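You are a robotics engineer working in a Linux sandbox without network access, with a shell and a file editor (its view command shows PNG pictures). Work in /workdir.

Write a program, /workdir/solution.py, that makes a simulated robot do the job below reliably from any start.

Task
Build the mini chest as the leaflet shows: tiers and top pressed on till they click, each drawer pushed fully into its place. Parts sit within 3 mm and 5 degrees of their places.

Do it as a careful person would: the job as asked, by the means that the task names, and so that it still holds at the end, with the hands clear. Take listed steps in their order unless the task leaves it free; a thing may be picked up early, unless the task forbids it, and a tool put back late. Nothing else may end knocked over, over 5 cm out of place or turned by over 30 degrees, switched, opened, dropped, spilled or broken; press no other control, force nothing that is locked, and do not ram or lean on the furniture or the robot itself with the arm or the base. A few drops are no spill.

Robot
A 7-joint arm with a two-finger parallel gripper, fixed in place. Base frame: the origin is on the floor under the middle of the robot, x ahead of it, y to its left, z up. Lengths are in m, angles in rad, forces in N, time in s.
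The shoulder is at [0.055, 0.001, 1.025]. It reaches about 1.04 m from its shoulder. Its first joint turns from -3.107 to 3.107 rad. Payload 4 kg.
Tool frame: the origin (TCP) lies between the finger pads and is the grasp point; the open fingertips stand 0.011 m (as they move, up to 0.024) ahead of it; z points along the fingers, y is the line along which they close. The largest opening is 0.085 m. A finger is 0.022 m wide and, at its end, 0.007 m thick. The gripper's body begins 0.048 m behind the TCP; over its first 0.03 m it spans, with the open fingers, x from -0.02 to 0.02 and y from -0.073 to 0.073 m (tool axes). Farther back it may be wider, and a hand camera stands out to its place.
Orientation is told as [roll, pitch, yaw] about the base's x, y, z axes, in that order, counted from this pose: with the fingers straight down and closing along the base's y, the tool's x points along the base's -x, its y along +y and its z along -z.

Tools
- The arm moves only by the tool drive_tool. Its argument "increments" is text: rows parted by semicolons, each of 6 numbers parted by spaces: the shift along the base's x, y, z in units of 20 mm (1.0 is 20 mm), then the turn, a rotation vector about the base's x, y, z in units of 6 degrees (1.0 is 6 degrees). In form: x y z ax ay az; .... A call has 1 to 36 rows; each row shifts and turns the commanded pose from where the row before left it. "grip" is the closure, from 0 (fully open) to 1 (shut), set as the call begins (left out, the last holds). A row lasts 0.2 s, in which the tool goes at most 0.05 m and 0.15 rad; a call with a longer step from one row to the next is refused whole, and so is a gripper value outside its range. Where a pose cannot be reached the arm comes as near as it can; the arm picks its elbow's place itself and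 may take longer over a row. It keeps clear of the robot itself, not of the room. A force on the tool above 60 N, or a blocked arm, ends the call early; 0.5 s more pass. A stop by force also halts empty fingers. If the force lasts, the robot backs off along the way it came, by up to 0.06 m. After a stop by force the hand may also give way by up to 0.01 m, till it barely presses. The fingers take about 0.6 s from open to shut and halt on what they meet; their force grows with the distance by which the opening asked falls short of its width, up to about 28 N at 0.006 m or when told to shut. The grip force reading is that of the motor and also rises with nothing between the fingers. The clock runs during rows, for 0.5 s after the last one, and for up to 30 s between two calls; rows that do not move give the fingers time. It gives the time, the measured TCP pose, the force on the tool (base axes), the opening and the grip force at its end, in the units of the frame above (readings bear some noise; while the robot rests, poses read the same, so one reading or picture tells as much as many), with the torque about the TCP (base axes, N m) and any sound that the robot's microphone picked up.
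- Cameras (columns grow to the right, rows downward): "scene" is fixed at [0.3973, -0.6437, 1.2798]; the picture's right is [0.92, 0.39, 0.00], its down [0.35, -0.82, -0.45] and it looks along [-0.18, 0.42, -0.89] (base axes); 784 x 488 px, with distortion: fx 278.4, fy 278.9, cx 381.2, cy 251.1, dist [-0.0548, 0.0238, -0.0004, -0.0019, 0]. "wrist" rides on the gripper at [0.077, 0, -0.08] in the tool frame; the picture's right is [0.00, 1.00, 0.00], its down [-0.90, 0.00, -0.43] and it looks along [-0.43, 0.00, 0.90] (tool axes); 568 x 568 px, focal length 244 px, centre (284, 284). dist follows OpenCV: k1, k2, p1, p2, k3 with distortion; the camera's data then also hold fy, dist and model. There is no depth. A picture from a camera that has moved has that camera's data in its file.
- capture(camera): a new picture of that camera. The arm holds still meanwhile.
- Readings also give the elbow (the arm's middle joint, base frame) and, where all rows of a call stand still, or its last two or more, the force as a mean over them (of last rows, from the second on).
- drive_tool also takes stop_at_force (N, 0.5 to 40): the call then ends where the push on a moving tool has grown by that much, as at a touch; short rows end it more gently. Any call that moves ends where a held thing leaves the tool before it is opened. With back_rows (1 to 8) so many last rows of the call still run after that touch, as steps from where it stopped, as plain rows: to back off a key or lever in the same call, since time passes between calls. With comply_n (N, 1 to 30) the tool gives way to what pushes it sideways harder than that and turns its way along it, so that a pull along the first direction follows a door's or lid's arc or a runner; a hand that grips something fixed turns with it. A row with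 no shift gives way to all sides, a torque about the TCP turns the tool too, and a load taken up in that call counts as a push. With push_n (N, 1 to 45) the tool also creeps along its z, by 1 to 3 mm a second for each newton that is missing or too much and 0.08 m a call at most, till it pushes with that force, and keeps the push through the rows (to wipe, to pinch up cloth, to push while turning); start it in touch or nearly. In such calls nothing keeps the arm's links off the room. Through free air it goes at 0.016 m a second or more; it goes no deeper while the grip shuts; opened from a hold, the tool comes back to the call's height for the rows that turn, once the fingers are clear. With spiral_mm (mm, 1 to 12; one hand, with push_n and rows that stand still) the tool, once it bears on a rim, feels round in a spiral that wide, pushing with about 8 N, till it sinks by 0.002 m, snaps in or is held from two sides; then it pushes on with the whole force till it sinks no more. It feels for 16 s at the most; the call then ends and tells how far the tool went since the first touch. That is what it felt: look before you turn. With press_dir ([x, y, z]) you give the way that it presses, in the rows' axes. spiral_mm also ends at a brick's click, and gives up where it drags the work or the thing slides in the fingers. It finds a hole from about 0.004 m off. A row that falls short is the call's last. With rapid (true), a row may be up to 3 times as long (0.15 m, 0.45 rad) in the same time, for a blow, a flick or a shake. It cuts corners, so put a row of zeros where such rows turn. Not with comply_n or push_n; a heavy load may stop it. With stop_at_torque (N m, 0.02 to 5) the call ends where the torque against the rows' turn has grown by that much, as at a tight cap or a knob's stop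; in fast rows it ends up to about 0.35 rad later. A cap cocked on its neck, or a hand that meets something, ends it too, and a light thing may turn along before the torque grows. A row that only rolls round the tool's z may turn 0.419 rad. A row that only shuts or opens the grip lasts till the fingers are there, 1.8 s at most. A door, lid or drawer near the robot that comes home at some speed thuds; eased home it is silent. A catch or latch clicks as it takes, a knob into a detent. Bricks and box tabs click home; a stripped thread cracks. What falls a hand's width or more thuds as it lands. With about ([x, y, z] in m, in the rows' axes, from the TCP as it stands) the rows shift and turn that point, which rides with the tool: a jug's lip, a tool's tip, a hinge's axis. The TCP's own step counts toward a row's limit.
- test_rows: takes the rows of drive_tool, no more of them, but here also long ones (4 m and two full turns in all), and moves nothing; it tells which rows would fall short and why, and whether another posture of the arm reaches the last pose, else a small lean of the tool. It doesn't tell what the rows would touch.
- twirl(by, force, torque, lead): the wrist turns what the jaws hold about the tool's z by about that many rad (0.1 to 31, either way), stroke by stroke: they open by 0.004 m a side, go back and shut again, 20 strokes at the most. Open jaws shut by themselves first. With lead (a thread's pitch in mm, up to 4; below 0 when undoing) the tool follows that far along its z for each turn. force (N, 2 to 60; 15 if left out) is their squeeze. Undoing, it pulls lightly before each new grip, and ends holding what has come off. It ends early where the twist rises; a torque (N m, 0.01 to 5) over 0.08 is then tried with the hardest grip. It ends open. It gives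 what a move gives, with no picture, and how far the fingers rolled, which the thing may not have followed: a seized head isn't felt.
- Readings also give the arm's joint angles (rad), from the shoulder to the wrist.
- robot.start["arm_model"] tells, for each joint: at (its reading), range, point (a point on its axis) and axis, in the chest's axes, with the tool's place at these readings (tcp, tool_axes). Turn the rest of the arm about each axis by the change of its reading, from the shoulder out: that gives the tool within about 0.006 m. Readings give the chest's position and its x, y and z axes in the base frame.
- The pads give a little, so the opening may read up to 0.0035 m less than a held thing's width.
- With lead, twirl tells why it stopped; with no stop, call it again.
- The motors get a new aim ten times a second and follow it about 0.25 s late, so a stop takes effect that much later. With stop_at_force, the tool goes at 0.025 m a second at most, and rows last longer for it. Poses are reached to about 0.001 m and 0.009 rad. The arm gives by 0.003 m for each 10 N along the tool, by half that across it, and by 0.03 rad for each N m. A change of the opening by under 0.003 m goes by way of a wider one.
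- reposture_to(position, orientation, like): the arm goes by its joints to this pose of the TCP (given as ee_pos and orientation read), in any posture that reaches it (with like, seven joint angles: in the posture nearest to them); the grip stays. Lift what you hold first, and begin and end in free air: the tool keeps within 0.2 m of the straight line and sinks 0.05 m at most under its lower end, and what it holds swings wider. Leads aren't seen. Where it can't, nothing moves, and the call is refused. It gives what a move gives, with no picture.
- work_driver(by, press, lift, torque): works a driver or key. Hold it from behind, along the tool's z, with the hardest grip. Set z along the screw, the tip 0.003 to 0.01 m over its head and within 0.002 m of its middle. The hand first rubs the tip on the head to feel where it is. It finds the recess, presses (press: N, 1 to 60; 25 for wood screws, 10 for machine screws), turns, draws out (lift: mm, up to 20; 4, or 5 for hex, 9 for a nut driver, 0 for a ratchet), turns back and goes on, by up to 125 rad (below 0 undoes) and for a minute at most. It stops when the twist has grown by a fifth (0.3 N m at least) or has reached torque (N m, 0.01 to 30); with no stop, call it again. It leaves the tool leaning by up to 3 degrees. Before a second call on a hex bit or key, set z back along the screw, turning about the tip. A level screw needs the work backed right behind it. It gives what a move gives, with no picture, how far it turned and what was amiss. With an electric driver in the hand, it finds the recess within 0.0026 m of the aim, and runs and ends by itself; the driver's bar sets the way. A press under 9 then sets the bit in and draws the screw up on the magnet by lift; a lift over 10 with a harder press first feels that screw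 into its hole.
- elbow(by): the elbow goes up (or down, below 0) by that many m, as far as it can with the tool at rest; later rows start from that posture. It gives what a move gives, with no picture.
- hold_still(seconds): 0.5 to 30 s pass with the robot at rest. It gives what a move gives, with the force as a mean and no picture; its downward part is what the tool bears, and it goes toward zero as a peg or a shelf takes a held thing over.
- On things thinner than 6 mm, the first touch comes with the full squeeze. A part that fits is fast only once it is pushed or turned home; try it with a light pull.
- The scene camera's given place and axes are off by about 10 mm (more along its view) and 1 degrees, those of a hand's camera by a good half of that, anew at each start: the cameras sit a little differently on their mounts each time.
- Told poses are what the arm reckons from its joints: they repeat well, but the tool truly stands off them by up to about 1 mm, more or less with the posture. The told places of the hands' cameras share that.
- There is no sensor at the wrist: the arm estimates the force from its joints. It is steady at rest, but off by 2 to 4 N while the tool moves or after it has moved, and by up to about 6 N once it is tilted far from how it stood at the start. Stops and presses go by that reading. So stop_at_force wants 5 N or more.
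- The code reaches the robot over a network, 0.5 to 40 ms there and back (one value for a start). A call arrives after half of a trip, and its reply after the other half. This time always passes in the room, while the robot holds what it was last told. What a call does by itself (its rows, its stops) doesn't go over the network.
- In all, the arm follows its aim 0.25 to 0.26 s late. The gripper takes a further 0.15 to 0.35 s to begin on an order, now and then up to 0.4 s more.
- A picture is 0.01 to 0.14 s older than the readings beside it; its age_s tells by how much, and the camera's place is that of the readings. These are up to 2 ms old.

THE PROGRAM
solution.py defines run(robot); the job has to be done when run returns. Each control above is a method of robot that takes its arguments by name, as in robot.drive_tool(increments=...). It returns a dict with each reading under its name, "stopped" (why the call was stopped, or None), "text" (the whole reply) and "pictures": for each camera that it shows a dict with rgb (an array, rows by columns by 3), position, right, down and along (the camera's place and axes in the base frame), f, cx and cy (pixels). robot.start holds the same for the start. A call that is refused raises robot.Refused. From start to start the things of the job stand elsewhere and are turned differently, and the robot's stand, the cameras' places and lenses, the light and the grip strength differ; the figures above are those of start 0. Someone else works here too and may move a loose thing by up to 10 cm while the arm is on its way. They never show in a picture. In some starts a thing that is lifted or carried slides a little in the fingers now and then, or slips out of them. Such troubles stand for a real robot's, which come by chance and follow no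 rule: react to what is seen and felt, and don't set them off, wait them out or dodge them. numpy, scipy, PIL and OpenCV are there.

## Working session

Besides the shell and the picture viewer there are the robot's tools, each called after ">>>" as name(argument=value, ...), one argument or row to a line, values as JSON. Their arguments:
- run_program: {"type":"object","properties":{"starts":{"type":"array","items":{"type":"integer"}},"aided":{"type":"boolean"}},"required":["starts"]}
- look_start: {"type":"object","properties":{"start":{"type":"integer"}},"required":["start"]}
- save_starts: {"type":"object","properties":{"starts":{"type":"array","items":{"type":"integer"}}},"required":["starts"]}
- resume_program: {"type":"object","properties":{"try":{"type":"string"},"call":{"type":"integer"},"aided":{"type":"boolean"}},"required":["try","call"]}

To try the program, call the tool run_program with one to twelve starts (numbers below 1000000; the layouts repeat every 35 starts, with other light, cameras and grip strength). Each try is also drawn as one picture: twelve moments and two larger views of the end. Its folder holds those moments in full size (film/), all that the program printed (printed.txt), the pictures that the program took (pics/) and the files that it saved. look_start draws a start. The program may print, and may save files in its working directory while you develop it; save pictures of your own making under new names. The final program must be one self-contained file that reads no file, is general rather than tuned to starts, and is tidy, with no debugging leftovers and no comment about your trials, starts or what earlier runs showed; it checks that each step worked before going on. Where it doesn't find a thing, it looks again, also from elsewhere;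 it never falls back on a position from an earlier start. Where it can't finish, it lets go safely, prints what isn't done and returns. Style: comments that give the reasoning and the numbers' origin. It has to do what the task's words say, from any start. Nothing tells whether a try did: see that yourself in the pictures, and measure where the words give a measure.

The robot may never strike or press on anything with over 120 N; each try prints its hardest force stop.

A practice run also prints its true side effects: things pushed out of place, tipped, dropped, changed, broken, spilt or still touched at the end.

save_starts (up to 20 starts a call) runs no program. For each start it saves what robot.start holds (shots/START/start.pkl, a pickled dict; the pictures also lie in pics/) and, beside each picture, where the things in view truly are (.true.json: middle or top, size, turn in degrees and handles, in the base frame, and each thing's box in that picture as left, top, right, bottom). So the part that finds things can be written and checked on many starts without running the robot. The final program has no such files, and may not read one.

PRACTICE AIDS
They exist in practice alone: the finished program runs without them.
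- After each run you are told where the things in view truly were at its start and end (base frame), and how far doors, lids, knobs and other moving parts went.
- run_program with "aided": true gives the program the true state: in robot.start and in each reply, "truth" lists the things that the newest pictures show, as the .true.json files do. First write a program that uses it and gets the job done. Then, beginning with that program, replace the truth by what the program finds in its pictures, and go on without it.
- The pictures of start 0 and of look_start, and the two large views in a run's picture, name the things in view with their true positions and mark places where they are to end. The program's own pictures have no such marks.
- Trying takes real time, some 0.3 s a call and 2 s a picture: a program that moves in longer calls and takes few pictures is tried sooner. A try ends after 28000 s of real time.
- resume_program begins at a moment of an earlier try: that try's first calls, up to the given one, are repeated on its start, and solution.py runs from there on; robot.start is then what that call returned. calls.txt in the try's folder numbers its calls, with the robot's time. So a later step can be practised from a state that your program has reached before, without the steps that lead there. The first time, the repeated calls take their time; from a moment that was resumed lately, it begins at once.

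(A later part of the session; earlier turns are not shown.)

```bash
cd /workdir; cat src/c_arm.py src/d_bench.py
```

```text
# ---------------------------------------------------------------------------
# Moving
# ---------------------------------------------------------------------------

# From the robot's arm model: the wrist lies 0.31 m behind the TCP, and the elbow's
# limits keep it between 0.244 and 0.735 m from the shoulder.
SHOULDER = np.array([0.055, 0.001, 1.025])
WRIST_BACK, NEAREST, FARTHEST = 0.31, 0.25, 0.72
MOST_ROWS = 36


def wrist_of(tool):
    return tool[:3, 3] - WRIST_BACK * tool[:3, 2] - SHOULDER


def in_reach(tool):
    return NEAREST <= np.linalg.norm(wrist_of(tool)) <= FARTHEST


def within_reach(tool):
    """The pose, drawn in or out on its level as far as the arm needs."""
    wrist = wrist_of(tool)
    level = np.linalg.norm(wrist[:2])
    least, most = np.sqrt(np.maximum(np.array([NEAREST, FARTHEST]) ** 2 - wrist[2] ** 2, 0.2 ** 2))
    return shift(*wrist[:2] * (np.clip(level, least, most) / level - 1)) @ tool


def heading_of(tool):
    """Where the side opposite the camera points; the same as the yaw for a part."""
    return np.arctan2(-tool[0, 1], tool[1, 1])


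def bearing_of(tool):
    return np.arctan2(*wrist_of(tool)[1::-1])


def twist_of(tool):
    """About the last joint's angle: zero with the camera on the side away from the robot."""
    return wrap(heading_of(tool) - bearing_of(tool) - np.pi)


def rows_along(start, path, step, turn_step):
    rows = []
    for goal in path:
        move = goal[:3, 3] - start[:3, 3]
        spin = Rotation.from_matrix(goal[:3, :3] @ start[:3, :3].T).as_rotvec()
        count = max(1, int(np.ceil(max(np.linalg.norm(move) / step, np.linalg.norm(spin) / turn_step))))
        rows += [" ".join(f"{v:.5f}" for v in np.r_[move / (20 * MM), spin / (6 * DEG)] / count)] * count
        start = goal
    return rows


class Arm:
    def __init__(self, robot):
        self.robot, self.reading = robot, robot.start
        self.aim = self.tool  # where the rows sent so far are reckoned to hold the tool
        self.mount = inverse(self.tool) @ camera_pose(robot.start["pictures"]["wrist"])
        self.balance = None  # the camera's white balance, once a view of the board has given it
        self.snaps = self.pops = 0  # how often a joint was heard to click home, and to let go

    @property
    def tool(self):
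        return shift(*self.reading["ee_pos"]) @ turn("xyz", self.reading["orientation"]) @ FINGERS_DOWN

    @property
    def gap(self):
        return self.reading["finger_gap"]

    def _listen(self, reply):
        heard = str(reply.get("heard", ""))
        self.snaps += heard.count("snap")
        self.pops += heard.count("pop")
        return reply

    def view(self):
        picture = self._listen(self.robot.capture(camera="wrist"))["pictures"]["wrist"]
        return View(picture, self.tool @ self.mount, self.tool, self.gap, self.balance)

    def move(self, *path, opening=None, step=40 * MM, rest=1, **options):
        """Goes through the poses, then rests for some rows. Returns why it stopped, or None."""
        path = [*path, *[path[-1]] * rest]
        rows = rows_along(self.aim, path, step, 8 * DEG)
        if opening is not None:
            options["grip"] = float(np.clip(1 - opening / MAX_GAP, 0, 1))
        for first in range(0, len(rows), MOST_ROWS):
            increments = ";".join(rows[first:first + MOST_ROWS])
            self.reading = self._listen(self.robot.drive_tool(increments=increments, **options))
            if self.reading["stopped"]:
                break
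        # A small miss is partly sag, which lasts, and partly the motors' steps of a tenth
        # of a degree, which do not. So the next move makes up for half of it only.
        small = not self.reading["stopped"] and self.miss(path[-1]) < 2.5 * MM
        self.aim = path[-1] @ nudge(0.5 * offset(path[-1], self.tool)) if small else self.tool
        return self.reading["stopped"]

    def miss(self, goal):
        return np.linalg.norm(goal[:3, 3] - self.tool[:3, 3])

    def set_fingers(self, opening):
        # Up to 0.75 s pass before the fingers start, and a whole stroke takes 0.6 s.
        self.move(self.aim, opening=opening, rest=3)

    def press(self, depth):
        """Aims this much lower for a moment; the arm's give makes 1.6 N or more of each millimetre.

        Under a load the hand also strains away from the robot, with a quarter of that load.
        Some 5 N sideways at its top pry the chest's joints open, so the press leans inwards.
        """
        start, bearing = self.aim, bearing_of(self.aim)
        low = shift(-0.15 * depth * np.cos(bearing), -0.15 * depth * np.sin(bearing), -depth) @ start
        self.move(low, low, low, start, step=2 * MM)

    @property
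    def contorted(self):
        """Whether the elbow has swung far aside or the wrist has flipped, as happens close to the robot."""
        _, _, upper_arm, _, forearm, _, _ = self.reading["joint angles"]
        return max(abs(upper_arm), abs(forearm)) > 60 * DEG

    def reposture(self, goal):
        """Goes there by the joints, ending with the elbow up and the wrist in the arm's plane."""
        orientation = Rotation.from_matrix((goal @ FINGERS_DOWN)[:3, :3]).as_euler("xyz")
        like = [float(bearing_of(goal)), 0.3, 0, 1.5, 0, 1.35, float(twist_of(goal))]
        try:
            self.reading = self._listen(self.robot.reposture_to(position=goal[:3, 3].tolist(),
                                                                orientation=orientation.tolist(), like=like))
        except self.robot.Refused:
            return False
        self.aim = self.tool
        return True

    def turns_to(self, goal):
        """The changes of heading that end at this pose's, the easiest for the last joint first.

        That joint ends at 175 degrees either way; a swing of the elbow adds some 35 more.
        """
        *_, forearm, wrist, last = self.reading["joint angles"]
        now = twist_of(self.tool)
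        now += 2 * np.pi * np.round((last + forearm * np.cos(wrist) - now) / (2 * np.pi))
        twists = [t for t in twist_of(goal) + 2 * np.pi * np.arange(-1, 2) if abs(t) < 215 * DEG]
        twists.sort(key=lambda t: abs(t) + 0.1 * abs(t - now))
        return [t - now + wrap(bearing_of(goal) - bearing_of(self.tool)) for t in twists]

    def can_follow(self, path, then=()):
        stride = int(np.ceil(len(path) / (MOST_ROWS - 2 - len(then))))
        rows = rows_along(self.aim, [*path[::stride], path[-1], *then], np.inf, np.inf)
        return "would fall short" not in self._listen(self.robot.test_rows(increments=";".join(rows)))


def sweep(start, goal, turn_by, via=()):
    """Poses from start to goal, a row apart, with the heading changing by `turn_by`."""
    line = np.array([start[:3, 3], *via, goal[:3, 3]])
    run = np.r_[0, np.cumsum(np.linalg.norm(np.diff(line[:, :2], axis=0), axis=1) + 1e-9)]
    level = turn("z", -heading_of(start)) @ pose(start[:3, :3])
    tilt = offset(level, turn("z", -heading_of(goal)) @ pose(goal[:3, :3]))
    count = int(np.ceil(max(run[-1] / (35 * MM), (abs(turn_by) + np.linalg.norm(tilt)) / (7.5 * DEG))))
    return [shift(*(np.interp(s * run[-1], run, axis) for axis in line.T))
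            @ turn("z", heading_of(start) + s * turn_by) @ level @ nudge(s * tilt)
            for s in np.linspace(0, 1, count + 1)]


# ---------------------------------------------------------------------------
# What is where, and where there is room
# ---------------------------------------------------------------------------

# Around the jig that it carries: the board, the table 9 mm below, and the leaflet, which
# stands behind the board and leans back by 27 degrees.
BOARD, TABLE = boxes((-380, 380, -220, 100, -9, 0), (-900, 900, -900, 900, -99, -9))
LEAFLET_FOOT = shift(0, 95 * MM, -9 * MM) @ turn("x", -27 * DEG)
LEAFLET_BOX = boxes((-245, 245, 0, 200, -50, 310))[0]
LANES = boxes((-84, 84, -168, -45, 0, 200))[0]  # what the hand needs in front of the chest

ROUGH = spread(5, 5, 5, 5, 5, 6)       # a pose from an outline
CLOSE = spread(3, 3, 3, 3, 3, 3)       # a pose from an earlier fit
FLAT = spread(2, 2, 0.4, 0.2, 0.2, 2)  # a thing that stands on the board


def clearance(points, obstacles):
    """A lower bound of the distance from the points to some (pose, box); below zero inside."""
    least = np.inf
    for T, box in obstacles:
        local = apply(inverse(T), points)
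        least = min(least, np.maximum(box[0] - local, local - box[1]).max(1).min())
    return least


def level_at(T, height):
    return shift(T[0, 3], T[1, 3], height) @ turn("z", heading_of(T))


class Bench:
    """The chest as far as it is built, and the parts that are still loose."""

    def __init__(self, plinth):
        self.jig = self.chest = plinth
        self.level = plinth[2, 3]
        self.built, self.height = PLINTH, PLINTH_HEIGHT
        self.drawers = []       # (part, its place in the chest)
        self.demand = SURE_FIT  # the quality from which a loose part counts as seen
        self.loose = [Part("tier", row[0]) for row in LEAFLET] + [Part("top", "white")]
        self.loose += [Part("drawer", colour) for row in LEAFLET for colour in row[1:]]

    def placed(self, but=None):
        return [part for part in self.loose if part.sure and part is not but]

    def fixtures(self):
        knob = np.array([KNOB - 7 * MM * np.array([1, 0, 1]), KNOB + 7 * MM * np.array([1, 1.6, 1])])
        return [(self.jig, BOARD), (self.jig, TABLE), (self.jig, JIG.bounds),
                (self.jig @ LEAFLET_FOOT, LEAFLET_BOX), (self.chest, self.built.bounds),
                *[(self.chest @ home, knob) for _, home in self.drawers]]

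    def obstacles(self, but=None):
        return self.fixtures() + [(part.pose, part.shape.bounds) for part in self.placed(but)]

    def hiders(self, but=None):
        return [(self.built.bounds[None], self.chest),
                *[(part.shape.bounds[None], part.pose) for part in self.placed(but)]]

    # -- keeping track of the loose parts --

    def update(self, view, wanted=None):
        """Measures anew the known parts that show well, then looks for those that are unknown or gone."""
        for part in self.placed():
            ray = part.pose[:3, 3] - view.camera[:3, 3]
            steep = -ray[2] > 0.6 * np.linalg.norm(ray)
            if part is wanted or steep and Edges(view, part.shape, part.pose, self.hiders(part), 3).visible > 0.45:
                self._confirm(view, part)
        for part in self.loose:
            if not part.sure:
                self._search(view, part)

    def _measure(self, view, part, guess, scatter):
        others = self.hiders(part)
        found = fit(view, part.shape, guess, scatter, others)
        # One view is weak along its ray, so a part counts as flat on the board unless it shows otherwise.
        ray = found.pose[:3, 3] - view.camera[:3, 3]
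        dropped = shift(*ray * (self.level - found.pose[2, 3]) / ray[2]) @ found.pose
        flat = fit(view, part.shape, level_at(dropped, self.level), FLAT, others, rounds=1)
        found = flat if flat.quality > found.quality - 0.03 else found
        if part.kind != "top":
            found = right_way_round(view, part.shape, found, others)
        # A fit that has caught on the wrong wall hangs partly over something else.
        return found._replace(quality=found.quality * min(1, filling(view, part.shape, found.pose, others) / 0.85) ** 2)

    def _note(self, view, part, found):
        sharpness = found.visible / np.linalg.norm(found.pose[:3, 3] - view.camera[:3, 3])
        if not part.sure or sharpness > 0.8 * part.sharpness:
            part.pose, part.sharpness, part.seen_in = found.pose, sharpness, view
        part.sure = True

    def _confirm(self, view, part):
        found = self._measure(view, part, part.pose, CLOSE)
        if found.quality < self.demand + 0.08:
            found = max(found, self._measure(view, part, part.pose, 1.6 * ROUGH), key=lambda found: found.quality)
        if found.quality > self.demand:
            self._note(view, part, found)
        else:
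            part.sure = False

    def _search(self, view, part):
        guesses = footprints(view, part.shape, part.colour, self.level, 6)
        fits = [self._measure(view, part, guess, ROUGH) for guess in guesses if self._vacant(part, guess)]
        fits = [found for found in fits
                if found.quality > self.demand + 0.08 * (found.visible < 0.8) and found.visible > 0.45
                and self._vacant(part, found.pose)]
        if fits:
            self._note(view, part, max(fits, key=lambda found: found.quality))
            # Half of the white top looks much like a white drawer.
            for other in self.placed(part):
                other.sure = self._vacant(other, other.pose)

    def _vacant(self, part, T):
        """Whether this part can be there, given the things that are at least as large."""
        middle = apply(T, part.shape.bounds.mean(0)[None] * (1, 1, 0.5))
        larger = [(other.pose, other.shape.bounds) for other in self.placed(part)
                  if other.kind != "drawer" or part.kind == "drawer"]
        fixed = [(self.jig @ LEAFLET_FOOT, LEAFLET_BOX), (self.chest, self.built.bounds)]
        x, y, _ = apply(inverse(self.jig), middle)[0]
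        return abs(x) < 0.6 and -0.26 < y < 0.3 and clearance(middle, larger + fixed) > 0

    # -- ways for the hand --

    def route(self, start, goal, turn_by, body, loaded):
        """Up, across and down. `body` is the hand with its load, as points in tool axes.

        A load goes low and around the chest, so that it has no long fall if it slips.
        """
        tops = [apply(part.pose, corners(part.shape.bounds))[:, 2].max() for part in self.placed()]
        floor = max([self.level + 30 * MM, *tops]) + 15 * MM
        vias = [()]
        if loaded:
            for end in (start, goal):
                x, _, z = apply(inverse(self.jig), end[:3, 3])
                vias.append([apply(self.jig, np.array([x, -0.135, z]))])
        ways = []
        for via in vias:
            poses = sweep(start, goal, turn_by, via)
            if loaded:
                poses = [raised(T, min(start[2, 3], goal[2, 3]) - T[2, 3]) for T in poses]
            heights = np.array([self._free_height(T, body, floor) for T in poses])
            # The arm cuts corners, so it rises a row early and sinks a row late.
            heights = np.max([np.r_[heights[0], heights[:-1]], heights, np.r_[heights[1:], heights[-1]]], 0)
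            way = [within_reach(raised(T, height - T[2, 3])) for T, height in zip(poses, heights)]
            ways.append((heights.max() + heights.mean() + 0.002 * len(way), way))
        way = min(ways, key=lambda entry: entry[0])[1]
        return [way[0], *way, way[-1], goal]

    def _free_height(self, tool, body, floor):
        tool = raised(tool, max(0, floor - apply(tool, body)[:, 2].min()))
        tall = self.fixtures()[3:5]
        while tool[2, 3] < self.level + 0.4 and clearance(apply(within_reach(tool), body), tall) < 11 * MM:
            tool = raised(tool, 10 * MM)
        return tool[2, 3]

    def spots(self, part):
        """Free places on the board for this part, near and roomy ones first."""
        outline = skin(part.shape.bounds[None] * (1, 1, 0) + (0, 0, 5 * MM), 12 * MM)
        things = self.obstacles(part)[2:] + [(self.jig, LANES)] * (part.kind == "drawer")
        spots = []
        for x, y, yaw in itertools.product(np.arange(-0.33, 0.34, 0.03), np.arange(-0.17, 0.06, 0.022),
                                           np.arange(0, 360, 30) * DEG):
            local = shift(x, y) @ turn("z", yaw)
            edge = apply(local, outline)[:, :2]
            if (edge > BOARD[0, :2]).all() and (edge < BOARD[1, :2]).all():
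                spot = self.jig @ local
                room = clearance(apply(spot, outline), things)
                if room > 5 * MM:
                    way = np.linalg.norm((spot - part.pose)[:2, 3])
                    spots.append((way + 0.03 * abs(wrap(heading_of(spot) - heading_of(part.pose)))
                                  - 8 * min(room, 25 * MM), spot))
        return [spot for _, spot in sorted(spots, key=lambda entry: entry[0])]


# ---------------------------------------------------------------------------
# Grips
# ---------------------------------------------------------------------------

class Grip:
    """The tool's pose in a part's frame. With a `final` grip the part can be built in."""

    def __init__(self, tip, heading, lean, width, final):
        self.width, self.opening = width * MM, (width + 13) * MM
        self.pose = shift(*np.array(tip) * MM) @ pointing(heading * DEG, lean * DEG) @ shift(z=-tip_ahead(self.width))
        self.lean, self.final = lean * DEG, final
        self.failures = 0

    @property
    def skin(self):
        return hand_skin(self.opening)


def grips_for(kind):
    """Fingers astride a wall, or around a drawer, leaning along it by up to 35 degrees."""
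    grips = []
    for lean, side in itertools.product(range(-35, 36, 5), (0, 180)):
        sin, cos = abs(np.sin(lean * DEG)), np.cos(lean * DEG)
        height, floor = {"tier": (40, 3), "top": (18, 4), "drawer": (30, 3)}[kind]
        # The fingertip's corner stays above the floor, the knuckle above the rim.
        z = max(floor + 3.5 + 11 * sin, height - 26, height - 35 * cos + 20 * sin)
        if kind == "drawer":
            grips += [Grip((0, y, max(z, 10)), 90 + side, lean, 54, False) for y in (-25, 0, 25)]
            grips += [Grip((x, 0, z), 90 + side, lean, 3, False) for x in (-25.5, 25.5)]
            grips.append(Grip((0, 41, z), side, lean, 3, False))
        else:
            # Only from the divider does a press bear on all four pegs.
            grips.append(Grip((0, 2, z), 90 + side, lean, 5, True))
            grips += [Grip((x, 0, z), 90 + side, lean, 10, False) for x in (-63, 63)]
            grips += [Grip((x, y, z), side, lean, 4, False)
                      for x in (-30, 30) for y in ((43,) if kind == "tier" else (43, -43))]
    if kind == "drawer":
        # Held by its front, a drawer goes 50 mm into its bay. The lower the bay, the more the hand
        # has to lean to clear the chest; the nearer the chest, the less the arm lets it.
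        grips += [Grip((0, y, 8 + 0.14 * lean), 90, lean, 54, True)
                  for y in (-25, -30) for lean in np.arange(10, 31, 2.5)]
    return [grip for grip in grips
            if clearance(apply(grip.pose, grip.skin), [(np.eye(4), box) for box in shape_of(kind, "white").solid]) > MM]
```

```bash
cd /workdir; sed -n 1,290p src/e_job.py
```

```text
# ---------------------------------------------------------------------------
# The job
# ---------------------------------------------------------------------------

HOVER = 55 * MM      # above a grip: the fingertips clear the parts, and the camera sees them well
STAGING = 15 * MM    # between a drawer and the chest's face while it is lined up
INSERTION = 50 * MM  # more than half a drawer, so that it stays when let go
TOUCH = 9            # N; the force reading drifts by up to 4 N while the arm moves
PUSH_LEAN = 30 * DEG  # keeps the hand's body off the chest while the fingertips are at its face
JOINTS = len(LEAFLET) + 1


def backed_off(tool, distance):
    return within_reach(tool @ shift(z=-distance))


def looking_at(point, heading, lean, distance, aside=0.0):
    """The tool pose that has the point in the middle of what the fingers leave of the picture."""
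    return within_reach(shift(*point) @ pointing(heading, lean) @ shift(-77 * MM, aside, 80 * MM - distance))


def drawn_out(home, gap):
    """A drawer's pose in line with its bay, its back `gap` before the face, midway between floor and rail."""
    return shift(home[0, 3], -HALF_DEPTH - gap - DRAWER_HALF, home[2, 3] + 1 * MM)


class Builder:
    def __init__(self, robot):
        self.robot, self.arm = robot, Arm(robot)
        self.bench = None
        self.chance = np.random.default_rng(0)  # lets a second attempt differ from the first
        self.grips = {kind: grips_for(kind) for kind in ("tier", "top", "drawer")}
        self.held = self.grip = self.in_hand = None  # the part, the grip, the part's pose in tool axes

    # -- moving about --

    def way_to(self, goal, then=()):
        """A route to the goal from which the poses `then` are in reach too, or None."""
        body = hand_skin(MAX_GAP)
        if self.held:
            body = np.r_[self.grip.skin, apply(self.in_hand, skin(self.held.shape.bounds[None], 12 * MM))]
        for turn_by in self.arm.turns_to(goal):
            if self.bench:
                way = self.bench.route(self.arm.tool, goal, turn_by, body, bool(self.held))
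            else:
                way = [within_reach(T) for T in sweep(self.arm.tool, goal, turn_by)]
            if self.arm.can_follow(way, then):
                return way
        return None

    def travel(self, goal, then=(), opening=None):
        way = self.way_to(goal, then)
        if way is None:
            raise Trouble("the arm finds no way there")
        self.go(*way, opening=opening, rest=2)

    def go(self, *path, **options):
        """A move on which nothing should be met."""
        stopped = self.move(*path, **options)
        if stopped or self.arm.miss(path[-1]) > 8 * MM:
            raise Trouble(f"a move fell short ({stopped})")

    def move(self, *path, **options):
        stopped = self.arm.move(*path, **options)
        self.check_hold()
        return stopped

    def check_hold(self):
        # The pads give by up to 3.5 mm; shut on nothing, the fingers read zero.
        if self.held and self.arm.gap < max(self.grip.width - 6 * MM, 0.8 * MM):
            part, self.held = self.held, None
            part.pose = self.arm.tool @ self.in_hand
            raise Trouble(f"the {part} slipped out of the fingers")

    def straighten(self):
        """Rows cannot undo a contorted posture. The joints can, high up and in front of the board.

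        With the fingers leaning outwards the wrist is nearly straight, so it flips with little swing.
        """
        free = shift(*SHOULDER[:2], self.bench.level + 0.35) @ turn("z", bearing_of(self.bench.jig)) @ shift(0.43)
        tool = self.arm.tool
        self.arm.move(within_reach(raised(tool, free[2, 3] - tool[2, 3])), rest=0)
        for lean in np.array([30, 40, 35, 50]) * DEG:
            outwards = free @ turn("y", -lean)
            self.arm.move(outwards @ pointing(np.pi + twist_of(tool)))
            if self.arm.miss(free) < 0.05 and self.arm.reposture(outwards @ pointing(np.pi)):
                return

    def look(self, wanted=None):
        view = self.arm.view()
        self.bench.update(view, wanted)
        return view

    # -- finding things --

    def board_places(self):
        """Where to look for the plinth: the board as the scene camera sees it, then all around."""
        picture = self.robot.start["pictures"]["scene"]
        grid = level_grid(SHOULDER, 1.0, 0.01)
        blue = View(picture, camera_pose(picture)).plan("board", grid, TABLE_HEIGHT)
        blue *= np.abs(np.linalg.norm(grid - SHOULDER[:2], axis=2) - 0.6) < 0.3
        blue = cv2.GaussianBlur(blue.astype(np.float32), (0, 0), 14)
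        x, y = grid[np.unravel_index(blue.argmax(), blue.shape)] - SHOULDER[:2]
        for bearing in np.arctan2(y, x) + np.array([0, 25, -25, 55, -55, 85, -85]) * DEG:
            yield bearing, np.r_[SHOULDER[:2] + 0.57 * np.array([np.cos(bearing), np.sin(bearing)]), TABLE_HEIGHT]

    def find_plinth(self):
        for bearing, point in self.board_places():
            try:
                self.travel(looking_at(point, bearing + np.pi, 0, 0.4), opening=MAX_GAP)
            except Trouble:
                continue
            view = self.arm.view()
            found = plinth_in(view, [guess for height in TABLE_HEIGHT + np.array([0, -0.03, 0.03])
                                     for guess in footprints(view, PLINTH, "white", height, 5)])
            if found.quality > GOOD_FIT and found.visible > 0.8:
                return view, level_at(found.pose, found.pose[2, 3])
        raise Trouble("the plinth is nowhere to be seen")

    def calibrate(self):
        """The camera is up to a centimetre off its told place; five views of the plinth tell where it is.

        They differ in heading, lean, distance and place in the picture, as otherwise an
        error of the mount could pass for one of the plinth.
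        """
        self.bench = self.arm.balance = None
        first, plinth = self.find_plinth()
        self.bench, self.arm.balance = Bench(plinth), first.balance
        views = [first]
        for heading, lean, distance, aside in ((-70, 0, 0.19, 0.11), (0, -25, 0.22, 0),
                                               (70, 0, 0.19, -0.11), (150, 25, 0.2, 0)):
            heading = bearing_of(plinth) + np.pi + (heading + self.chance.uniform(-10, 10)) * DEG
            self.travel(looking_at(plinth[:3, 3], heading, lean * DEG, distance, aside))
            views.append(self.arm.view())
        fits = [plinth_in(view, [plinth, *footprints(view, PLINTH, "white", plinth[2, 3], 3)]) for view in views]
        if min(found.quality for found in fits) < GOOD_FIT - 0.1:
            raise Trouble("the plinth does not show well enough to calibrate the camera")
        poses = [found.pose for found in fits]
        mount, plinth, miss = calibrate(views, poses, self.arm.mount, plinth)
        if miss > 0.5:
            raise Trouble("the views of the plinth do not agree")
        self.arm.mount, self.bench = mount, Bench(plinth)
        for view in views:
            self.bench.update(view)

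    def look_down(self, x, y, height, heading=0.0):
        """A look at a point of the board, if the arm gets there."""
        jig = self.bench.jig
        goal = looking_at(apply(jig, np.array([x, y, 0])), heading_of(jig) - np.pi / 2 + heading, 0, height)
        way = self.way_to(goal)
        if way:
            self.go(*way, opening=MAX_GAP, rest=2)
            self.look()

    def survey(self):
        """Looks until all loose parts are known: where each was last, along the board, then from aside."""
        for part in self.bench.loose:
            if not part.sure and part.pose is not None:
                self.look_down(*apply(inverse(self.bench.jig), part.pose[:3, 3])[:2], 0.3)
        looks = [(x, -0.04, 0.33, np.pi / 2) for x in (0.32, 0.1, -0.14, -0.36)]
        looks += [(x, y, 0.27) for y, side in ((0.07, 1), (-0.15, -1)) for x in side * np.linspace(-0.4, 0.4, 4)]
        for look in looks:
            if all(part.sure for part in self.bench.loose):
                return
            self.look_down(*look)
        # In poor light even a true fit may fall short.
        self.bench.demand = max(self.bench.demand - 0.05, GOOD_FIT + 0.05)

    # -- taking and putting down --

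    def ranked(self, part, T, grips):
        """Those of the grips that reach the part at pose T and leave room, as (cost, grip), best first."""
        obstacles, ranks = self.bench.obstacles(part), []
        for grip in grips:
            tool = T @ grip.pose
            if in_reach(tool):
                room = clearance(apply(tool, grip.skin), obstacles[2:])
                if room > 3 * MM and clearance(apply(tool, grip.skin), obstacles[:2]) > MM:
                    stretch = max(0, np.linalg.norm(wrist_of(tool)) - 0.675)
                    strain = max(0, abs(twist_of(tool)) - 150 * DEG)
                    ranks.append((abs(grip.lean) + 10 * stretch + strain + 50 * max(0, 10 * MM - room)
                                  + 0.3 * (not grip.final) + 0.5 * grip.failures, grip))
        return sorted(ranks, key=lambda entry: entry[0])

    def choices(self, parts, grips):
        ranks = [(cost, part, grip) for part in parts if part.sure
                 for cost, grip in self.ranked(part, part.pose, grips)]
        return [(part, grip) for _, part, grip in sorted(ranks, key=lambda entry: entry[0])]

    def approach(self, part, grip):
        tool = part.pose @ grip.pose
        return self.way_to(within_reach(raised(tool, HOVER)), [tool])

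    def take(self, part, grip, way):
        """Follows the way to above the part, measures it from there and grips it."""
        self.go(*way, opening=MAX_GAP, rest=2)
        expected, part.sharpness = part.pose, 0.0
        if self.look(part) is not part.seen_in or not part.sure:
            part.sure = False
            raise Trouble(f"the {part} is not where it was")
        if part.kind == "top" and expected[:3, 0] @ part.pose[:3, 0] < 0:
            part.pose = part.pose @ HALF_TURN
        moved = offset(expected, part.pose)
        if np.linalg.norm(moved[:3]) > 15 * MM or np.linalg.norm(moved[3:]) > 12 * DEG \
                or not self.ranked(part, part.pose, [grip]):
            raise Trouble(f"the {part} lies otherwise than it seemed")
        tool = part.pose @ grip.pose
        ready = backed_off(tool, 45 * MM)
        self.go(ready, opening=grip.opening, rest=3)
        self.move(tool, stop_at_force=TOUCH)
        if self.arm.miss(tool) > 4 * MM:
            grip.failures += 1
            self.arm.move(ready)
            raise Trouble(f"the fingers met something on the way to the {part}")
        self.arm.set_fingers(0)
        if not max(grip.width - 5 * MM, 0.8 * MM) < self.arm.gap < grip.width + 3 * MM:
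            grip.failures += 1
            self.arm.set_fingers(grip.opening)
            self.arm.move(ready)
            raise Trouble(f"the fingers did not close on the {part}")
        self.held, self.grip, self.in_hand = part, grip, inverse(self.arm.tool) @ part.pose
        part.sure = False

    def carrying(self, T):
        """The tool pose that has the held part at T."""
        return T @ inverse(self.in_hand)

    def measure_held(self, view):
        for scatter in (CLOSE, spread(8, 8, 8, 12, 12, 5)):
            found = fit(view, self.held.shape, view.tool @ self.in_hand, scatter)
            if found.quality > GOOD_FIT:
                self.in_hand = inverse(view.tool) @ found.pose
                return
        raise Trouble(f"the {self.held} does not show in the fingers as it should")

    def let_go(self):
        part, self.held = self.held, None
        self.arm.set_fingers(self.grip.opening)
        return part

    def put_down(self, spot):
        self.travel(within_reach(self.carrying(raised(spot, 30 * MM))), [self.carrying(spot)])
        self.measure_held(self.arm.view())
        self.go(self.carrying(raised(spot, 15 * MM)))
        self.move(self.carrying(raised(spot, -0.5 * MM)), stop_at_force=6)
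        part = self.let_go()
        part.pose, part.sure, part.sharpness = spot, True, 0.0
        self.go(backed_off(self.arm.tool, 45 * MM))

    def spot_for(self, part, grip, spots, finals):
        """The first of the spots where this grip can leave the part, and one of `finals` take it."""
        for spot in spots:
            if in_reach(spot @ grip.pose) and abs(twist_of(spot @ grip.pose)) < 165 * DEG:
                handy = [final for final in finals if in_reach(spot @ final.pose)
                         and abs(twist_of(spot @ final.pose)) < 165 * DEG]
                if (handy or not finals) and self.ranked(part, spot, [grip]) \
                        and (not finals or any(self.ranked(part, spot, [final]) for final in handy)):
                    return spot
        return None

    def relocate(self, parts, finals):
        """Moves one of the parts to a place where one of the grips `finals` can take it."""
        spots = {}
        for part, grip in self.choices(parts, self.grips[parts[0].kind])[:25]:
            if part not in spots:
                spots[part] = self.bench.spots(part)
            spot = self.spot_for(part, grip, spots[part], finals)
            way = None if spot is None else self.approach(part, grip)
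            if way:
                self.take(part, grip, way)
                self.put_down(spot)
                return
        for part in parts:
            part.sure = False
        raise Trouble(f"no grip reaches the {parts[0]}")

    def final_grips(self, kind, places):
        """The grips that can hold such a part at all the poses `places` at the chest."""
        fixtures = self.bench.fixtures()
        rooms = {grip: min(clearance(apply(T @ grip.pose, grip.skin), fixtures) for T in places)
                 for grip in self.grips[kind] if grip.final and all(in_reach(T @ grip.pose) for T in places)}
        least = 4 * MM if max(rooms.values(), default=0) > 4 * MM else 1.5 * MM
        return [grip for grip, room in rooms.items() if room > least]

    def fetch(self, kind, colour, places):
        """Takes such a part with a grip that also serves at the poses `places`."""
        parts = [part for part in self.bench.loose if (part.kind, part.colour) == (kind, colour)]
        finals = self.final_grips(kind, places)
        for _ in range(3):
            if not any(part.sure for part in parts):
```

```bash
cd /workdir; sed -n 290,570p src/e_job.py; cat dev/hook.py; cat dev/build.sh; cat dev/show.py
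```

```text
            if not any(part.sure for part in parts):
                raise Trouble(f"no {colour} {kind} is to be seen")
            for part, grip in self.choices(parts, finals):
                if grip not in finals:
                    continue
                if not self.way_to(places[0] @ grip.pose, [T @ grip.pose for T in places[1:]]):
                    finals.remove(grip)
                    continue
                way = self.approach(part, grip)
                if way:
                    return self.take(part, grip, way)
            if not finals:
                break
            self.relocate(parts, finals)
        raise Trouble(f"the {colour} {kind} cannot be taken so that it can be built in")

    # -- tiers and top --

    def measure_chest(self, view, scatter=spread(1.5, 1.2, 1.2, 0.15, 0.15, 0.4)):
        others = [(part.shape.solid, self.bench.chest @ home) for part, home in self.bench.drawers]
        others += [(JIG.solid, self.bench.jig), *self.bench.hiders()[1:]]
        if self.held:
            others.append((self.held.shape.solid, view.tool @ self.in_hand))
        return fit(view, self.bench.built, self.bench.chest, scatter, others)

    def track_chest(self, view):
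        """The plinth has play in its jig, and the arm's own error differs with its posture."""
        found = self.measure_chest(view)
        if found.quality > GOOD_FIT:
            self.bench.chest = found.pose

    def click_on(self, seat):
        """Lines the held part up with the pegs, lowers it onto them and presses till it clicks."""
        def tool(height, aside=np.eye(4)):
            return self.carrying(self.bench.chest @ aside @ raised(seat, height))

        snaps = self.arm.snaps
        # The holes leave the pegs less than a millimetre, so later tries feel around by that much.
        for x, y in ((0, 0), (0, 0), (1, 0), (-1, 0), (0, 1), (0, -1)):
            aside = shift(x * MM, y * MM)
            self.travel(tool(PEG_HEIGHT + 12 * MM), [tool(0)])
            view = self.arm.view()
            self.measure_held(view)
            self.track_chest(view)
            # On the pegs the part comes to rest 1 mm high, and some 5 N take it the rest of the way.
            for height in (PEG_HEIGHT + 6 * MM, PEG_HEIGHT + 2 * MM, 1 * MM):
                self.move(tool(height, aside), step=4 * MM)
            if self.arm.miss(tool(1 * MM, aside)) < 2.5 * MM:
                for depth in (6 * MM, 10 * MM):
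                    if self.arm.snaps == snaps:
                        self.arm.press(depth)
            if self.arm.snaps > snaps:
                return
            self.move(raised(self.arm.tool, 20 * MM))
        raise Trouble(f"the {self.held} does not click on")

    def stack(self, kind, colour):
        bench = self.bench
        seat = shift(z=bench.height)
        self.fetch(kind, colour, [bench.chest @ raised(seat, PEG_HEIGHT + gap) for gap in (12 * MM, 0)])
        self.click_on(seat)
        part = self.let_go()
        bench.loose.remove(part)
        bench.built = bench.built.joined(part.shape, seat[:3, 3])
        bench.height += TIER_HEIGHT
        self.arm.move(backed_off(self.arm.tool, 45 * MM))

    # -- drawers --

    def look_at_chest(self):
        """From the front and above, the hand leaning as it does with a drawer."""
        chest = self.bench.chest
        self.travel(within_reach(chest @ shift(0, -0.1, 0.2) @ pointing(np.pi / 2, 22 * DEG)), opening=MAX_GAP)
        view = self.look()
        self.track_chest(view)
        return view

    def clear_lane(self, home):
        """Moves aside the loose parts that lie in the way to this bay."""
        lane = LANES * (0.6, 1, 1) + home[:3, 3] * (1, 0, 1) - (0, 0, 8 * MM)
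        for _ in range(len(self.bench.loose) + 1):
            inside = [part for part in self.bench.placed() if clearance(
                apply(part.pose, skin(part.shape.bounds[None], 6 * MM)), [(self.bench.chest, lane)]) < 0]
            if not inside:
                return
            self.relocate(inside, [grip for grip in self.grips["drawer"] if grip.final and grip.lean > 20 * DEG])
        raise Trouble("the way to the bay stays blocked")

    def depth_in_bay(self, drawer, chest):
        """How far the back of a drawer at this pose is behind the chest's face."""
        return apply(inverse(chest) @ drawer, np.array([0, DRAWER_HALF, 15 * MM]))[1] + HALF_DEPTH

    def withdraw(self, distance):
        self.arm.move(shift(*-distance * self.bench.chest[:3, 1]) @ self.arm.tool, step=10 * MM)

    def enter(self, home):
        """Lines the held drawer up with its bay and puts it half in."""
        def tool(gap, aside=np.eye(4)):
            return self.carrying(self.bench.chest @ aside @ drawn_out(home, gap))

        self.travel(raised(tool(STAGING), 20 * MM), [tool(STAGING), tool(-INSERTION)])
        self.go(tool(STAGING), stop_at_force=TOUCH)
        for x, z in ((0, 0), (0, 0), (0.8, 0), (-0.8, 0), (0, 0.8), (0, -0.8)):
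            aside = shift(x * MM, 0, z * MM)
            view = self.arm.view()
            self.measure_held(view)
            self.track_chest(view)
            for gap in (9, 6, 3):
                self.move(tool(gap * MM, aside), step=10 * MM)
            # A drawer that misses tilts the chest before it is felt, so a picture has to tell.
            self.move(tool(-6 * MM, aside), stop_at_force=6, step=2 * MM)
            view = self.arm.view()
            self.measure_held(view)
            chest = self.measure_chest(view, spread(1, 2, 2, 3, 0.5, 1)).pose
            if self.depth_in_bay(view.tool @ self.in_hand, chest) > 3 * MM:
                self.move(tool(-INSERTION, aside), stop_at_force=TOUCH, step=5 * MM)
                if self.arm.miss(tool(-INSERTION, aside)) < 6 * MM:
                    return
            self.withdraw(self.depth_in_bay(self.arm.tool @ self.in_hand, self.bench.chest) + STAGING)
        raise Trouble(f"the {self.held} does not go into its bay")

    def insert(self, home, colour):
        bench = self.bench
        self.clear_lane(home)
        self.fetch("drawer", colour, [bench.chest @ drawn_out(home, gap) for gap in (STAGING, -INSERTION)])
        part = self.held
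        try:
            self.enter(home)
        except Trouble:
            # Whatever comes next starts upwards, so the hand first has to come out of the bay.
            there = offset(bench.chest @ home, self.arm.tool @ self.in_hand)
            depth = self.depth_in_bay(self.arm.tool @ self.in_hand, bench.chest)
            if np.abs(there[[0, 2]]).max() > 10 * MM or depth < 0:
                raise
            self.withdraw(depth + STAGING)
            if self.held:
                raise
        bench.loose.remove(part)
        bench.drawers.append((part, home))
        if self.held:
            self.let_go()
            self.push_home(home, self.grip.lean, home[1, 3] - drawn_out(home, -INSERTION)[1, 3], 1.5 * MM)

    def fingertip_at(self, point, lean=PUSH_LEAN):
        """The tool pose that has the leading edge of the shut fingers at this point of the chest."""
        return self.bench.chest @ shift(*point) @ pointing(np.pi / 2, lean) @ shift(11 * MM, 0, -tip_ahead(0))

    def push_home(self, home, lean, out, beyond):
        """Pushes the knob with shut fingers, from `out` before its place to `beyond` it."""
        def tool(y):
            return self.fingertip_at(home[:3, 3] + KNOB + (0, y, 0), lean)

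        self.go(tool(-out - 8 * MM), step=15 * MM)
        self.arm.set_fingers(0)
        if not self.move(tool(-4 * MM), stop_at_force=TOUCH, step=5 * MM):
            self.move(tool(beyond), stop_at_force=6, step=1.5 * MM)
        self.withdraw(20 * MM)

    def standing_out(self, view, part, home):
        """How far a drawer stands out of its place; infinite if its edges do not show."""
        chest = self.bench.chest
        others = [(self.bench.built.solid, chest)]
        fits = [fit(view, part.shape, chest @ home @ shift(y=-out), spread(0.7, 4, 0.7, 0.5, 0.5, 0.5), others)
                for out in np.array([0, 10, 20, 30, 40]) * MM]
        found = max(fits, key=lambda found: found.quality)
        return -offset(chest @ home, found.pose)[1] if found.quality > GOOD_FIT else np.inf

    def close(self, part, home, view):
        """Checks in the view that the drawer is home, and pushes again if not. Returns the last view."""
        bench = self.bench
        for beyond in (2.5 * MM, 3.5 * MM, None):
            if filling(view, part.shape, bench.chest @ home, [(bench.built.solid, bench.chest)]) < 0.5:
                bench.drawers = [entry for entry in bench.drawers if entry[0] is not part]
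                bench.loose.append(part)
                raise Trouble(f"the {part} is not in its bay")
            out = self.standing_out(view, part, home)
            if out < 2 * MM:
                return view
            if beyond:
                out = min(out, 2 * DRAWER_HALF)
                self.travel(self.fingertip_at(home[:3, 3] + KNOB - (0, out + 12 * MM, 0)), opening=0)
                self.push_home(home, PUSH_LEAN, out, beyond)
                view = self.look_at_chest()
        raise Trouble(f"the {part} does not go fully home")

    def fill(self, row, side, colour):
        home = shift(side * BAY_X, DRAWER_HOME, PLINTH_HEIGHT + row * TIER_HEIGHT + BAY_FLOOR)
        if not any(np.allclose(home, place) for _, place in self.bench.drawers):
            self.insert(home, colour)
        self.close(*self.bench.drawers[-1], self.look_at_chest())

    def finish(self):
        """Presses again where a joint may have let go, then checks all drawers once more.

        A joint clicks only when its own part is pressed: the top on its divider, a tier
        through the knob of a drawer.
        """
        bench = self.bench
        # Where the fingers' leading edge is when their slanted end touches.
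        points = [np.array([0, 15 * MM, bench.built.bounds[1, 2] + 11 * MM])]
        points += [home[:3, 3] + KNOB + (0, 7 * MM, 10 * MM) for _, home in bench.drawers[::-2]]
        for point in points:
            if self.arm.snaps - self.arm.pops < JOINTS:
                before = self.fingertip_at(np.array([point[0], -80 * MM, point[2] + 5 * MM]))
                self.travel(before, opening=0)
                self.go(self.fingertip_at(point + (0, 0, 5 * MM)), self.fingertip_at(point), step=10 * MM)
                self.arm.press(5 * MM)
                self.go(self.fingertip_at(point + (0, 0, 5 * MM)), before, step=10 * MM)
        view = self.look_at_chest()
        for part, home in bench.drawers:
            view = self.close(part, home, view)
        if self.arm.snaps - self.arm.pops < JOINTS:
            raise Trouble("a joint was heard to let go and does not click again")

    # -- the whole --

    def set_aside(self):
        self.held.pose = self.arm.tool @ self.in_hand
        spot = self.spot_for(self.held, self.grip, self.bench.spots(self.held), [])
        if spot is None:
            raise Trouble(f"there is no place to put the {self.held} down")
        self.put_down(spot)

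    def recover(self, thorough):
        """Puts down what the hand holds, finds what is lost, and if `thorough` sees all parts anew."""
        if self.held:
            self.set_aside()
        if self.arm.contorted:
            self.straighten()
        if thorough:
            for part in self.bench.loose:
                part.sure = False
        self.survey()

    def persist(self, name, step, *arguments):
        for attempt in range(12):
            try:
                if self.bench and step != self.calibrate:
                    self.recover(thorough=attempt % 4 == 3)
                step(*arguments)
                return True
            except (Trouble, self.robot.Refused) as trouble:
                print(f"{name}: {trouble}")
        return False

    def give_up(self):
        """Sets down what the hand still holds, where it is if it has to be, and lifts the hand clear."""
        try:
            if self.held:
                self.set_aside()
        except (Trouble, self.robot.Refused):
            if self.held:
                self.arm.move(raised(self.arm.tool, self.bench.level - self.arm.tool[2, 3]), stop_at_force=6)
                self.let_go()
        self.arm.move(raised(self.arm.tool, 80 * MM), stop_at_force=TOUCH)

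    def build(self):
        steps = [("finding the plinth", self.calibrate)]
        steps += [(f"{row[0]} tier", self.stack, "tier", row[0]) for row in LEAFLET]
        steps += [("top", self.stack, "top", "white"), ("look at the chest", self.look_at_chest)]
        steps += [(f"{('left', 'right')[side > 0]} drawer of row {row + 1}", self.fill, row, side, colour)
                  for row in range(3) for side, colour in zip((-1, 1), LEAFLET[row][1:])]
        steps.append(("last check", self.finish))
        for done, step in enumerate(steps):
            if not self.persist(*step):
                self.give_up()
                print("Not done:", ", ".join(name for name, *_ in steps[done:]))
                return
        print("The chest is built.")


def run(robot):
    Builder(robot).build()


# ======================= development hook =======================
import pickle as _pk, time as _tm, traceback as _tb
_LOG=open('log.txt','w'); _V=[]; _B=[None]
def _log(*a):
    b=_B[0]; print('%6.1f'%(b.arm.reading.get('time',0) if b else 0),*a,file=_LOG); _LOG.flush()
def _p(T,ref=None):
    b=_B[0]
    if ref is None: ref=b.bench.jig if b.bench else np.eye(4)
    D=inverse(ref)@T; e=Rotation.from_matrix(D[:3,:3]).as_euler('xyz',degrees=True)
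    return '(%.1f %.1f %.1f | %.1f %.1f %.1f)'%(*(D[:3,3]*1000),*e)
_print=print
def print(*a,**k):
    if 'file' not in k: _log('PRINT',*a)
    _print(*a,**k)
_view=Arm.view
def _v(self):
    v=_view(self); v.index=len(_V); _V.append(dict(tool=v.tool,gap=v.gap,camera=v.camera,fits=[],pic={k:x for k,x in v.picture.items() if k!='rgb'})); _log('view',v.index); return v
Arm.view=_v
_H=[]; _li=Arm._listen
def _l(self,reply):
    if reply.get('heard'): _H.append(str(reply['heard'])); _log('HEARD',reply['heard'])
    return _li(self,reply)
Arm._listen=_l
_mv=Arm.move
def _m(self,*path,**o):
    t=_tm.time(); _H.clear(); r=_mv(self,*path,**o); R=self.reading
    b=_B[0]; ref=b.bench.jig[:3,:3] if b.bench else np.eye(3)
    _log('  move',len(path),{k:(round(v,4) if isinstance(v,float) else v) for k,v in o.items()},'at',np.round((ref.T@(self.tool[:3,3]-(b.bench.jig[:3,3] if b.bench else 0)))*1000,1),'err',np.round(ref.T@(self.tool[:3,3]-path[-1][:3,3])*1000,1),'F',np.round(ref.T@np.array(R['ft_force']),1),'gap',R['finger_gap'],'q',np.round(R['joint angles'],1)[[2,4,5,6]],' '.join(_H).upper(),(r or '')[:70],'%.1fs'%(_tm.time()-t))
    return r
Arm.move=_m
_cf=Arm.can_follow
def _c(self,path,then=()):
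    t=_tm.time(); r=_cf(self,path,then); _log('  test',r,'%.1fs'%(_tm.time()-t)); return r
Arm.can_follow=_c
def _wrap(cls,name,after=None,before=None):
    f=getattr(cls,name)
    def g(self,*a,**k):
        if before: before(self,*a,**k)
        r=f(self,*a,**k)
        if after: after(self,r,*a,**k)
        return r
    setattr(cls,name,g)
def _rec(view,tag,shape,f):
    if hasattr(view,'index'): _V[view.index]['fits'].append((tag,(shape.solid,shape.tints,shape.points,shape.along),f.pose,f.quality))
_wrap(Bench,'_measure',lambda s,r,view,part,g,sc:(_log('    meas',part,'q %.2f vis %.2f fill %.2f'%(r.quality,r.visible,filling(view,part.shape,r.pose,s.hiders(part))),_p(r.pose,s.jig),'search' if sc is ROUGH else ''),_rec(view,str(part),part.shape,r)))
_wrap(Builder,'take',before=lambda s,part,grip,way:_log('TAKE',part,_p(part.pose),'grip w',round(grip.width*1000),'lean',round(grip.lean/DEG,1),'final',grip.final))
_wrap(Builder,'put_down',before=lambda s,spot:_log('PUT',s.held,_p(spot)))
_fit=fit; _last=[None]
def fit(*a,**k):
    _last[0]=r=_fit(*a,**k); return r
_wrap(Builder,'measure_held',lambda s,r,view:(_log('    held q %.2f vis %.2f'%_last[0][1:],_p(s.in_hand,inverse(s.grip.pose)),'in chest',_p(view.tool@s.in_hand,s.bench.chest)),_rec(view,'held',s.held.shape,_last[0])))
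_wrap(Builder,'measure_chest',lambda s,r,view,*a:(_log('    chest q %.2f vis %.2f'%r[1:],_p(r.pose)),_rec(view,'chest',s.bench.built,r)))
_wrap(Builder,'standing_out',lambda s,r,view,part,home:_log('OUT',part,round(r*1000,1),'fill %.2f'%filling(view,part.shape,s.bench.chest@home,[(s.bench.built.solid,s.bench.chest)])))
_wrap(Arm,'reposture',lambda s,r,g:_log('REPOSTURE',r,s.reading['joint angles'],s.reading['stopped'],round(s.miss(g)*1000)))
_wrap(Arm,'press',before=lambda s,d:_log('PRESS',d))
_wrap(Builder,'calibrate',lambda s,r:_log('CAL',_p(s.bench.jig,np.eye(4)),_p(s.arm.mount,_M0[0])))
_wrap(Builder,'persist',before=lambda s,name,*a:_log('STEP',name,'cpu %.0f wall %.0f'%(_tm.process_time(),_tm.time()-_T0)))
_tr=[0]; _MAXTR=14
def print(*a,**k):
    if 'file' not in k:
        _log('PRINT',*a)
        if ': ' in str(a[0]) and 'Traceback' not in str(a[0]):
            _tr[0]+=1
            if _tr[0]>_MAXTR: raise RuntimeError('too many troubles')
    _print(*a,**k)
np.set_printoptions(suppress=True)
_M0=[None]; _T0=_tm.time()
def run(robot):
    b=_B[0]=Builder(robot); _M0[0]=b.arm.mount
    try: b.build()
    except Exception as e: _log(_tb.format_exc()); _print('EXC',repr(e))
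    _log('JOINTS',b.arm.snaps,b.arm.pops); _print('joints',b.arm.snaps,b.arm.pops)
    _log('END cpu %.0f wall %.0f'%(_tm.process_time(),_tm.time()-_T0))
    _pk.dump(_V,open('views.pkl','wb'))
#!/bin/bash
cd /workdir; if [ "$1" = final ]; then cat src/*.py > solution.py; else cat src/*.py dev/hook.py $2 > solution.py; fi; python3 -m py_compile solution.py && wc -l solution.py
# usage: show.py RUN i,j,k cols scale
exec(open('/workdir/dev/util.py').read())
def load(run):
    V=pickle.load(open(run+'/views.pkl','rb')); F=sorted(glob.glob(run+'/pics/*_wrist.png'),key=lambda f:int(os.path.basename(f).split('_')[0]))[1:]
    def get(i):
        d=V[i]; pic=dict(d['pic'],rgb=cv2.imread(F[i])[:,:,::-1].copy()); return View(pic,d['camera'],d['tool'],d['gap'])
    return V,get
if __name__=='__main__':
    run=glob.glob('/workdir/runs/'+sys.argv[1]+'*')[0]; V,get=load(run); ims=[]; k=float(sys.argv[4]) if len(sys.argv)>4 else 1
    for i in map(int,sys.argv[2].split(',')):
        v=get(i); fits=V[i]['fits'] if len(sys.argv)<6 else []
        hid=lambda tag:[(s[0],T) for t,s,T,q in fits if t!=tag and t in('held','chest')]
        im=draw(v,[(Shape(*s),T,'%.2f'%q,hid(t)) for t,s,T,q in fits if q>.3],max(k,1),mask=False); cv2.putText(im,str(i),(5,25),0,.9,(0,0,255),2); ims.append(im)
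    mont(ims,int(sys.argv[3]),'/workdir/dev/a.jpg',min(k,1))
```

```bash
cd /workdir; ls runs | tail -14; grep -n "PRINT\|STEP\|TAKE\|held q" runs/026_start11/log.txt | tail -50 | cut -c1-220
```

```text
024_start9
025_start8
026_start11
026_start13
026_start16
026_start17
026_start18
026_start19
026_start20
026_start21
026_start24
026_start25
026_start26
026_start9
96:  89.7 TAKE teal tier (-315.7 118.0 -1.1 | -0.1 5.5 83.6) grip w 5 lean -5.0 final True
107: 107.2     held q 0.90 vis 0.46 (0.0 -0.4 -0.2 | -0.2 0.1 0.3) in chest (-0.3 -0.8 71.7 | 0.2 -0.0 0.1)
117: 116.0 STEP pink tier cpu 16 wall 162
120: 116.0 TAKE pink tier (173.8 15.3 0.7 | 0.1 -0.1 0.1) grip w 5 lean 0.0 final True
130: 129.7     held q 0.91 vis 0.45 (0.1 -0.2 1.0 | -0.1 0.3 0.2) in chest (-0.2 0.3 112.1 | -0.1 0.4 0.0)
140: 140.1 STEP top cpu 16 wall 194
143: 140.1 TAKE white top (-160.9 14.6 0.9 | 0.3 -0.2 90.1) grip w 5 lean 0.0 final True
153: 156.4     held q 0.93 vis 0.58 (0.1 -0.3 0.4 | -0.6 -0.1 0.2) in chest (0.5 1.1 152.1 | 0.0 0.1 0.2)
163: 165.5 STEP look at the chest cpu 17 wall 225
169: 173.6 STEP left drawer of row 1 cpu 18 wall 233
171: 173.6 TAKE white drawer (-82.6 -153.6 0.7 | 0.0 -0.0 -122.4) grip w 54 lean 10.0 final True
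182: 192.3     held q 0.74 vis 0.79 (-0.1 -1.2 0.0 | -0.7 0.4 -0.1) in chest (-151.0 -146.2 30.3 | -0.9 0.5 -90.0)
188: 197.5 TAKE yellow drawer (-308.4 -225.7 -1.5 | 0.9 -13.8 88.8) grip w 54 lean 10.0 final True
193: 205.7 PRINT left drawer of row 1: the yellow drawer lies otherwise than it seemed
198: 223.9 TAKE yellow drawer (-307.3 -224.1 -0.3 | 0.2 -16.4 88.7) grip w 54 lean 0.0 final False
211: 238.3     held q 0.78 vis 0.70 (-0.3 0.7 0.3 | -0.0 0.7 -0.1) in chest (-330.1 -169.2 29.9 | 0.1 0.8 89.8)
218: 243.5 TAKE yellow drawer (-330.0 -170.0 0.0 | 0.0 0.0 90.0) grip w 54 lean 22.5 final True
230: 257.9     held q 0.81 vis 0.82 (-0.3 -0.8 1.2 | -0.1 0.2 0.2) in chest (-30.1 -103.5 18.7 | -0.3 -0.1 0.0)
237: 262.6     held q 0.70 vis 0.82 (-0.4 -1.0 1.2 | -0.3 0.4 0.2) in chest (-29.8 -81.9 18.4 | -0.4 0.0 -0.1)
252: 278.9 STEP right drawer of row 1 cpu 22 wall 350
255: 278.9 TAKE white drawer (-150.0 -148.9 0.1 | -0.1 -0.1 -89.9) grip w 54 lean 22.5 final True
266: 306.4     held q 0.82 vis 0.83 (-0.1 -1.5 0.5 | -0.5 -0.2 -0.1) in chest (30.9 -104.3 18.8 | -0.6 -0.0 -0.6)
273: 311.0     held q 0.76 vis 0.83 (-0.0 -1.2 0.6 | -0.2 -0.4 -0.0) in chest (30.4 -81.3 17.8 | -0.0 -0.2 0.2)
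287: 327.9 STEP left drawer of row 2 cpu 24 wall 407
293: 338.9 TAKE orange drawer (-297.1 -73.2 1.4 | -0.1 0.2 -115.3) grip w 54 lean 10.0 final True
304: 361.2     held q 0.86 vis 0.87 (-0.1 -11.6 -28.3 | -28.7 -0.5 1.1) in chest (-31.1 -115.8 29.3 | -28.7 -0.1 1.4)
311: 367.9     held q 0.86 vis 0.87 (-0.1 -11.4 -28.4 | -28.7 -0.6 1.3) in chest (-28.7 -90.0 51.5 | -9.0 -0.0 0.8)
315: 368.9     held q 0.86 vis 0.87 (-0.1 -11.4 -28.4 | -28.7 -0.5 1.2) in chest (-28.7 -92.5 51.1 | -9.0 0.0 0.8)
322: 371.9     held q 0.87 vis 0.87 (-0.1 -11.4 -28.4 | -28.7 -0.5 1.2) in chest (-29.2 -88.9 51.5 | -8.6 0.3 0.6)
326: 373.3     held q 0.85 vis 0.87 (-0.1 -11.5 -28.4 | -28.7 -0.5 1.2) in chest (-28.0 -107.8 49.0 | -12.7 0.1 0.5)
333: 377.7     held q 0.84 vis 0.87 (-0.1 -11.4 -28.5 | -28.7 -0.5 1.2) in chest (-28.0 -89.4 55.7 | -8.1 0.3 0.6)
337: 378.7     held q 0.83 vis 0.87 (-0.1 -11.4 -28.5 | -28.7 -0.5 1.2) in chest (-27.3 -90.3 55.8 | -8.1 0.4 0.6)
344: 382.4     held q 0.82 vis 0.87 (-0.1 -11.3 -28.5 | -28.7 -0.5 1.2) in chest (-28.7 -87.8 56.6 | -8.0 0.7 0.6)
348: 383.3     held q 0.83 vis 0.87 (-0.1 -11.3 -28.5 | -28.7 -0.5 1.2) in chest (-28.4 -88.0 57.3 | -8.0 0.8 0.7)
355: 387.0     held q 0.83 vis 0.87 (-0.1 -11.5 -28.4 | -28.8 -0.4 1.1) in chest (-29.7 -86.9 58.1 | -7.9 0.9 0.3)
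359: 387.9     held q 0.82 vis 0.87 (-0.1 -11.4 -28.5 | -28.8 -0.5 1.2) in chest (-29.4 -86.7 58.4 | -7.9 0.8 0.4)
366: 391.6     held q 0.81 vis 0.87 (-0.2 -11.6 -28.6 | -29.0 -0.5 1.3) in chest (-29.6 -86.7 57.9 | -7.7 0.7 0.6)
370: 393.3 PRINT left drawer of row 2: the orange drawer does not go into its bay
374: 393.3 PRINT left drawer of row 2: the arm finds no way there
378: 393.3 PRINT left drawer of row 2: the arm finds no way there
382: 393.3 PRINT left drawer of row 2: the arm finds no way there
386: 393.3 PRINT left drawer of row 2: the arm finds no way there
390: 393.3 PRINT left drawer of row 2: the arm finds no way there
394: 393.3 PRINT left drawer of row 2: the arm finds no way there
398: 393.3 PRINT left drawer of row 2: the arm finds no way there
402: 393.3 PRINT left drawer of row 2: the arm finds no way there
406: 393.3 PRINT left drawer of row 2: the arm finds no way there
410: 393.3 PRINT left drawer of row 2: the arm finds no way there
414: 393.3 PRINT left drawer of row 2: the arm finds no way there
421: 407.2 PRINT Not done: left drawer of row 2, right drawer of row 2, left drawer of row 3, right drawer of row 3, last check
```

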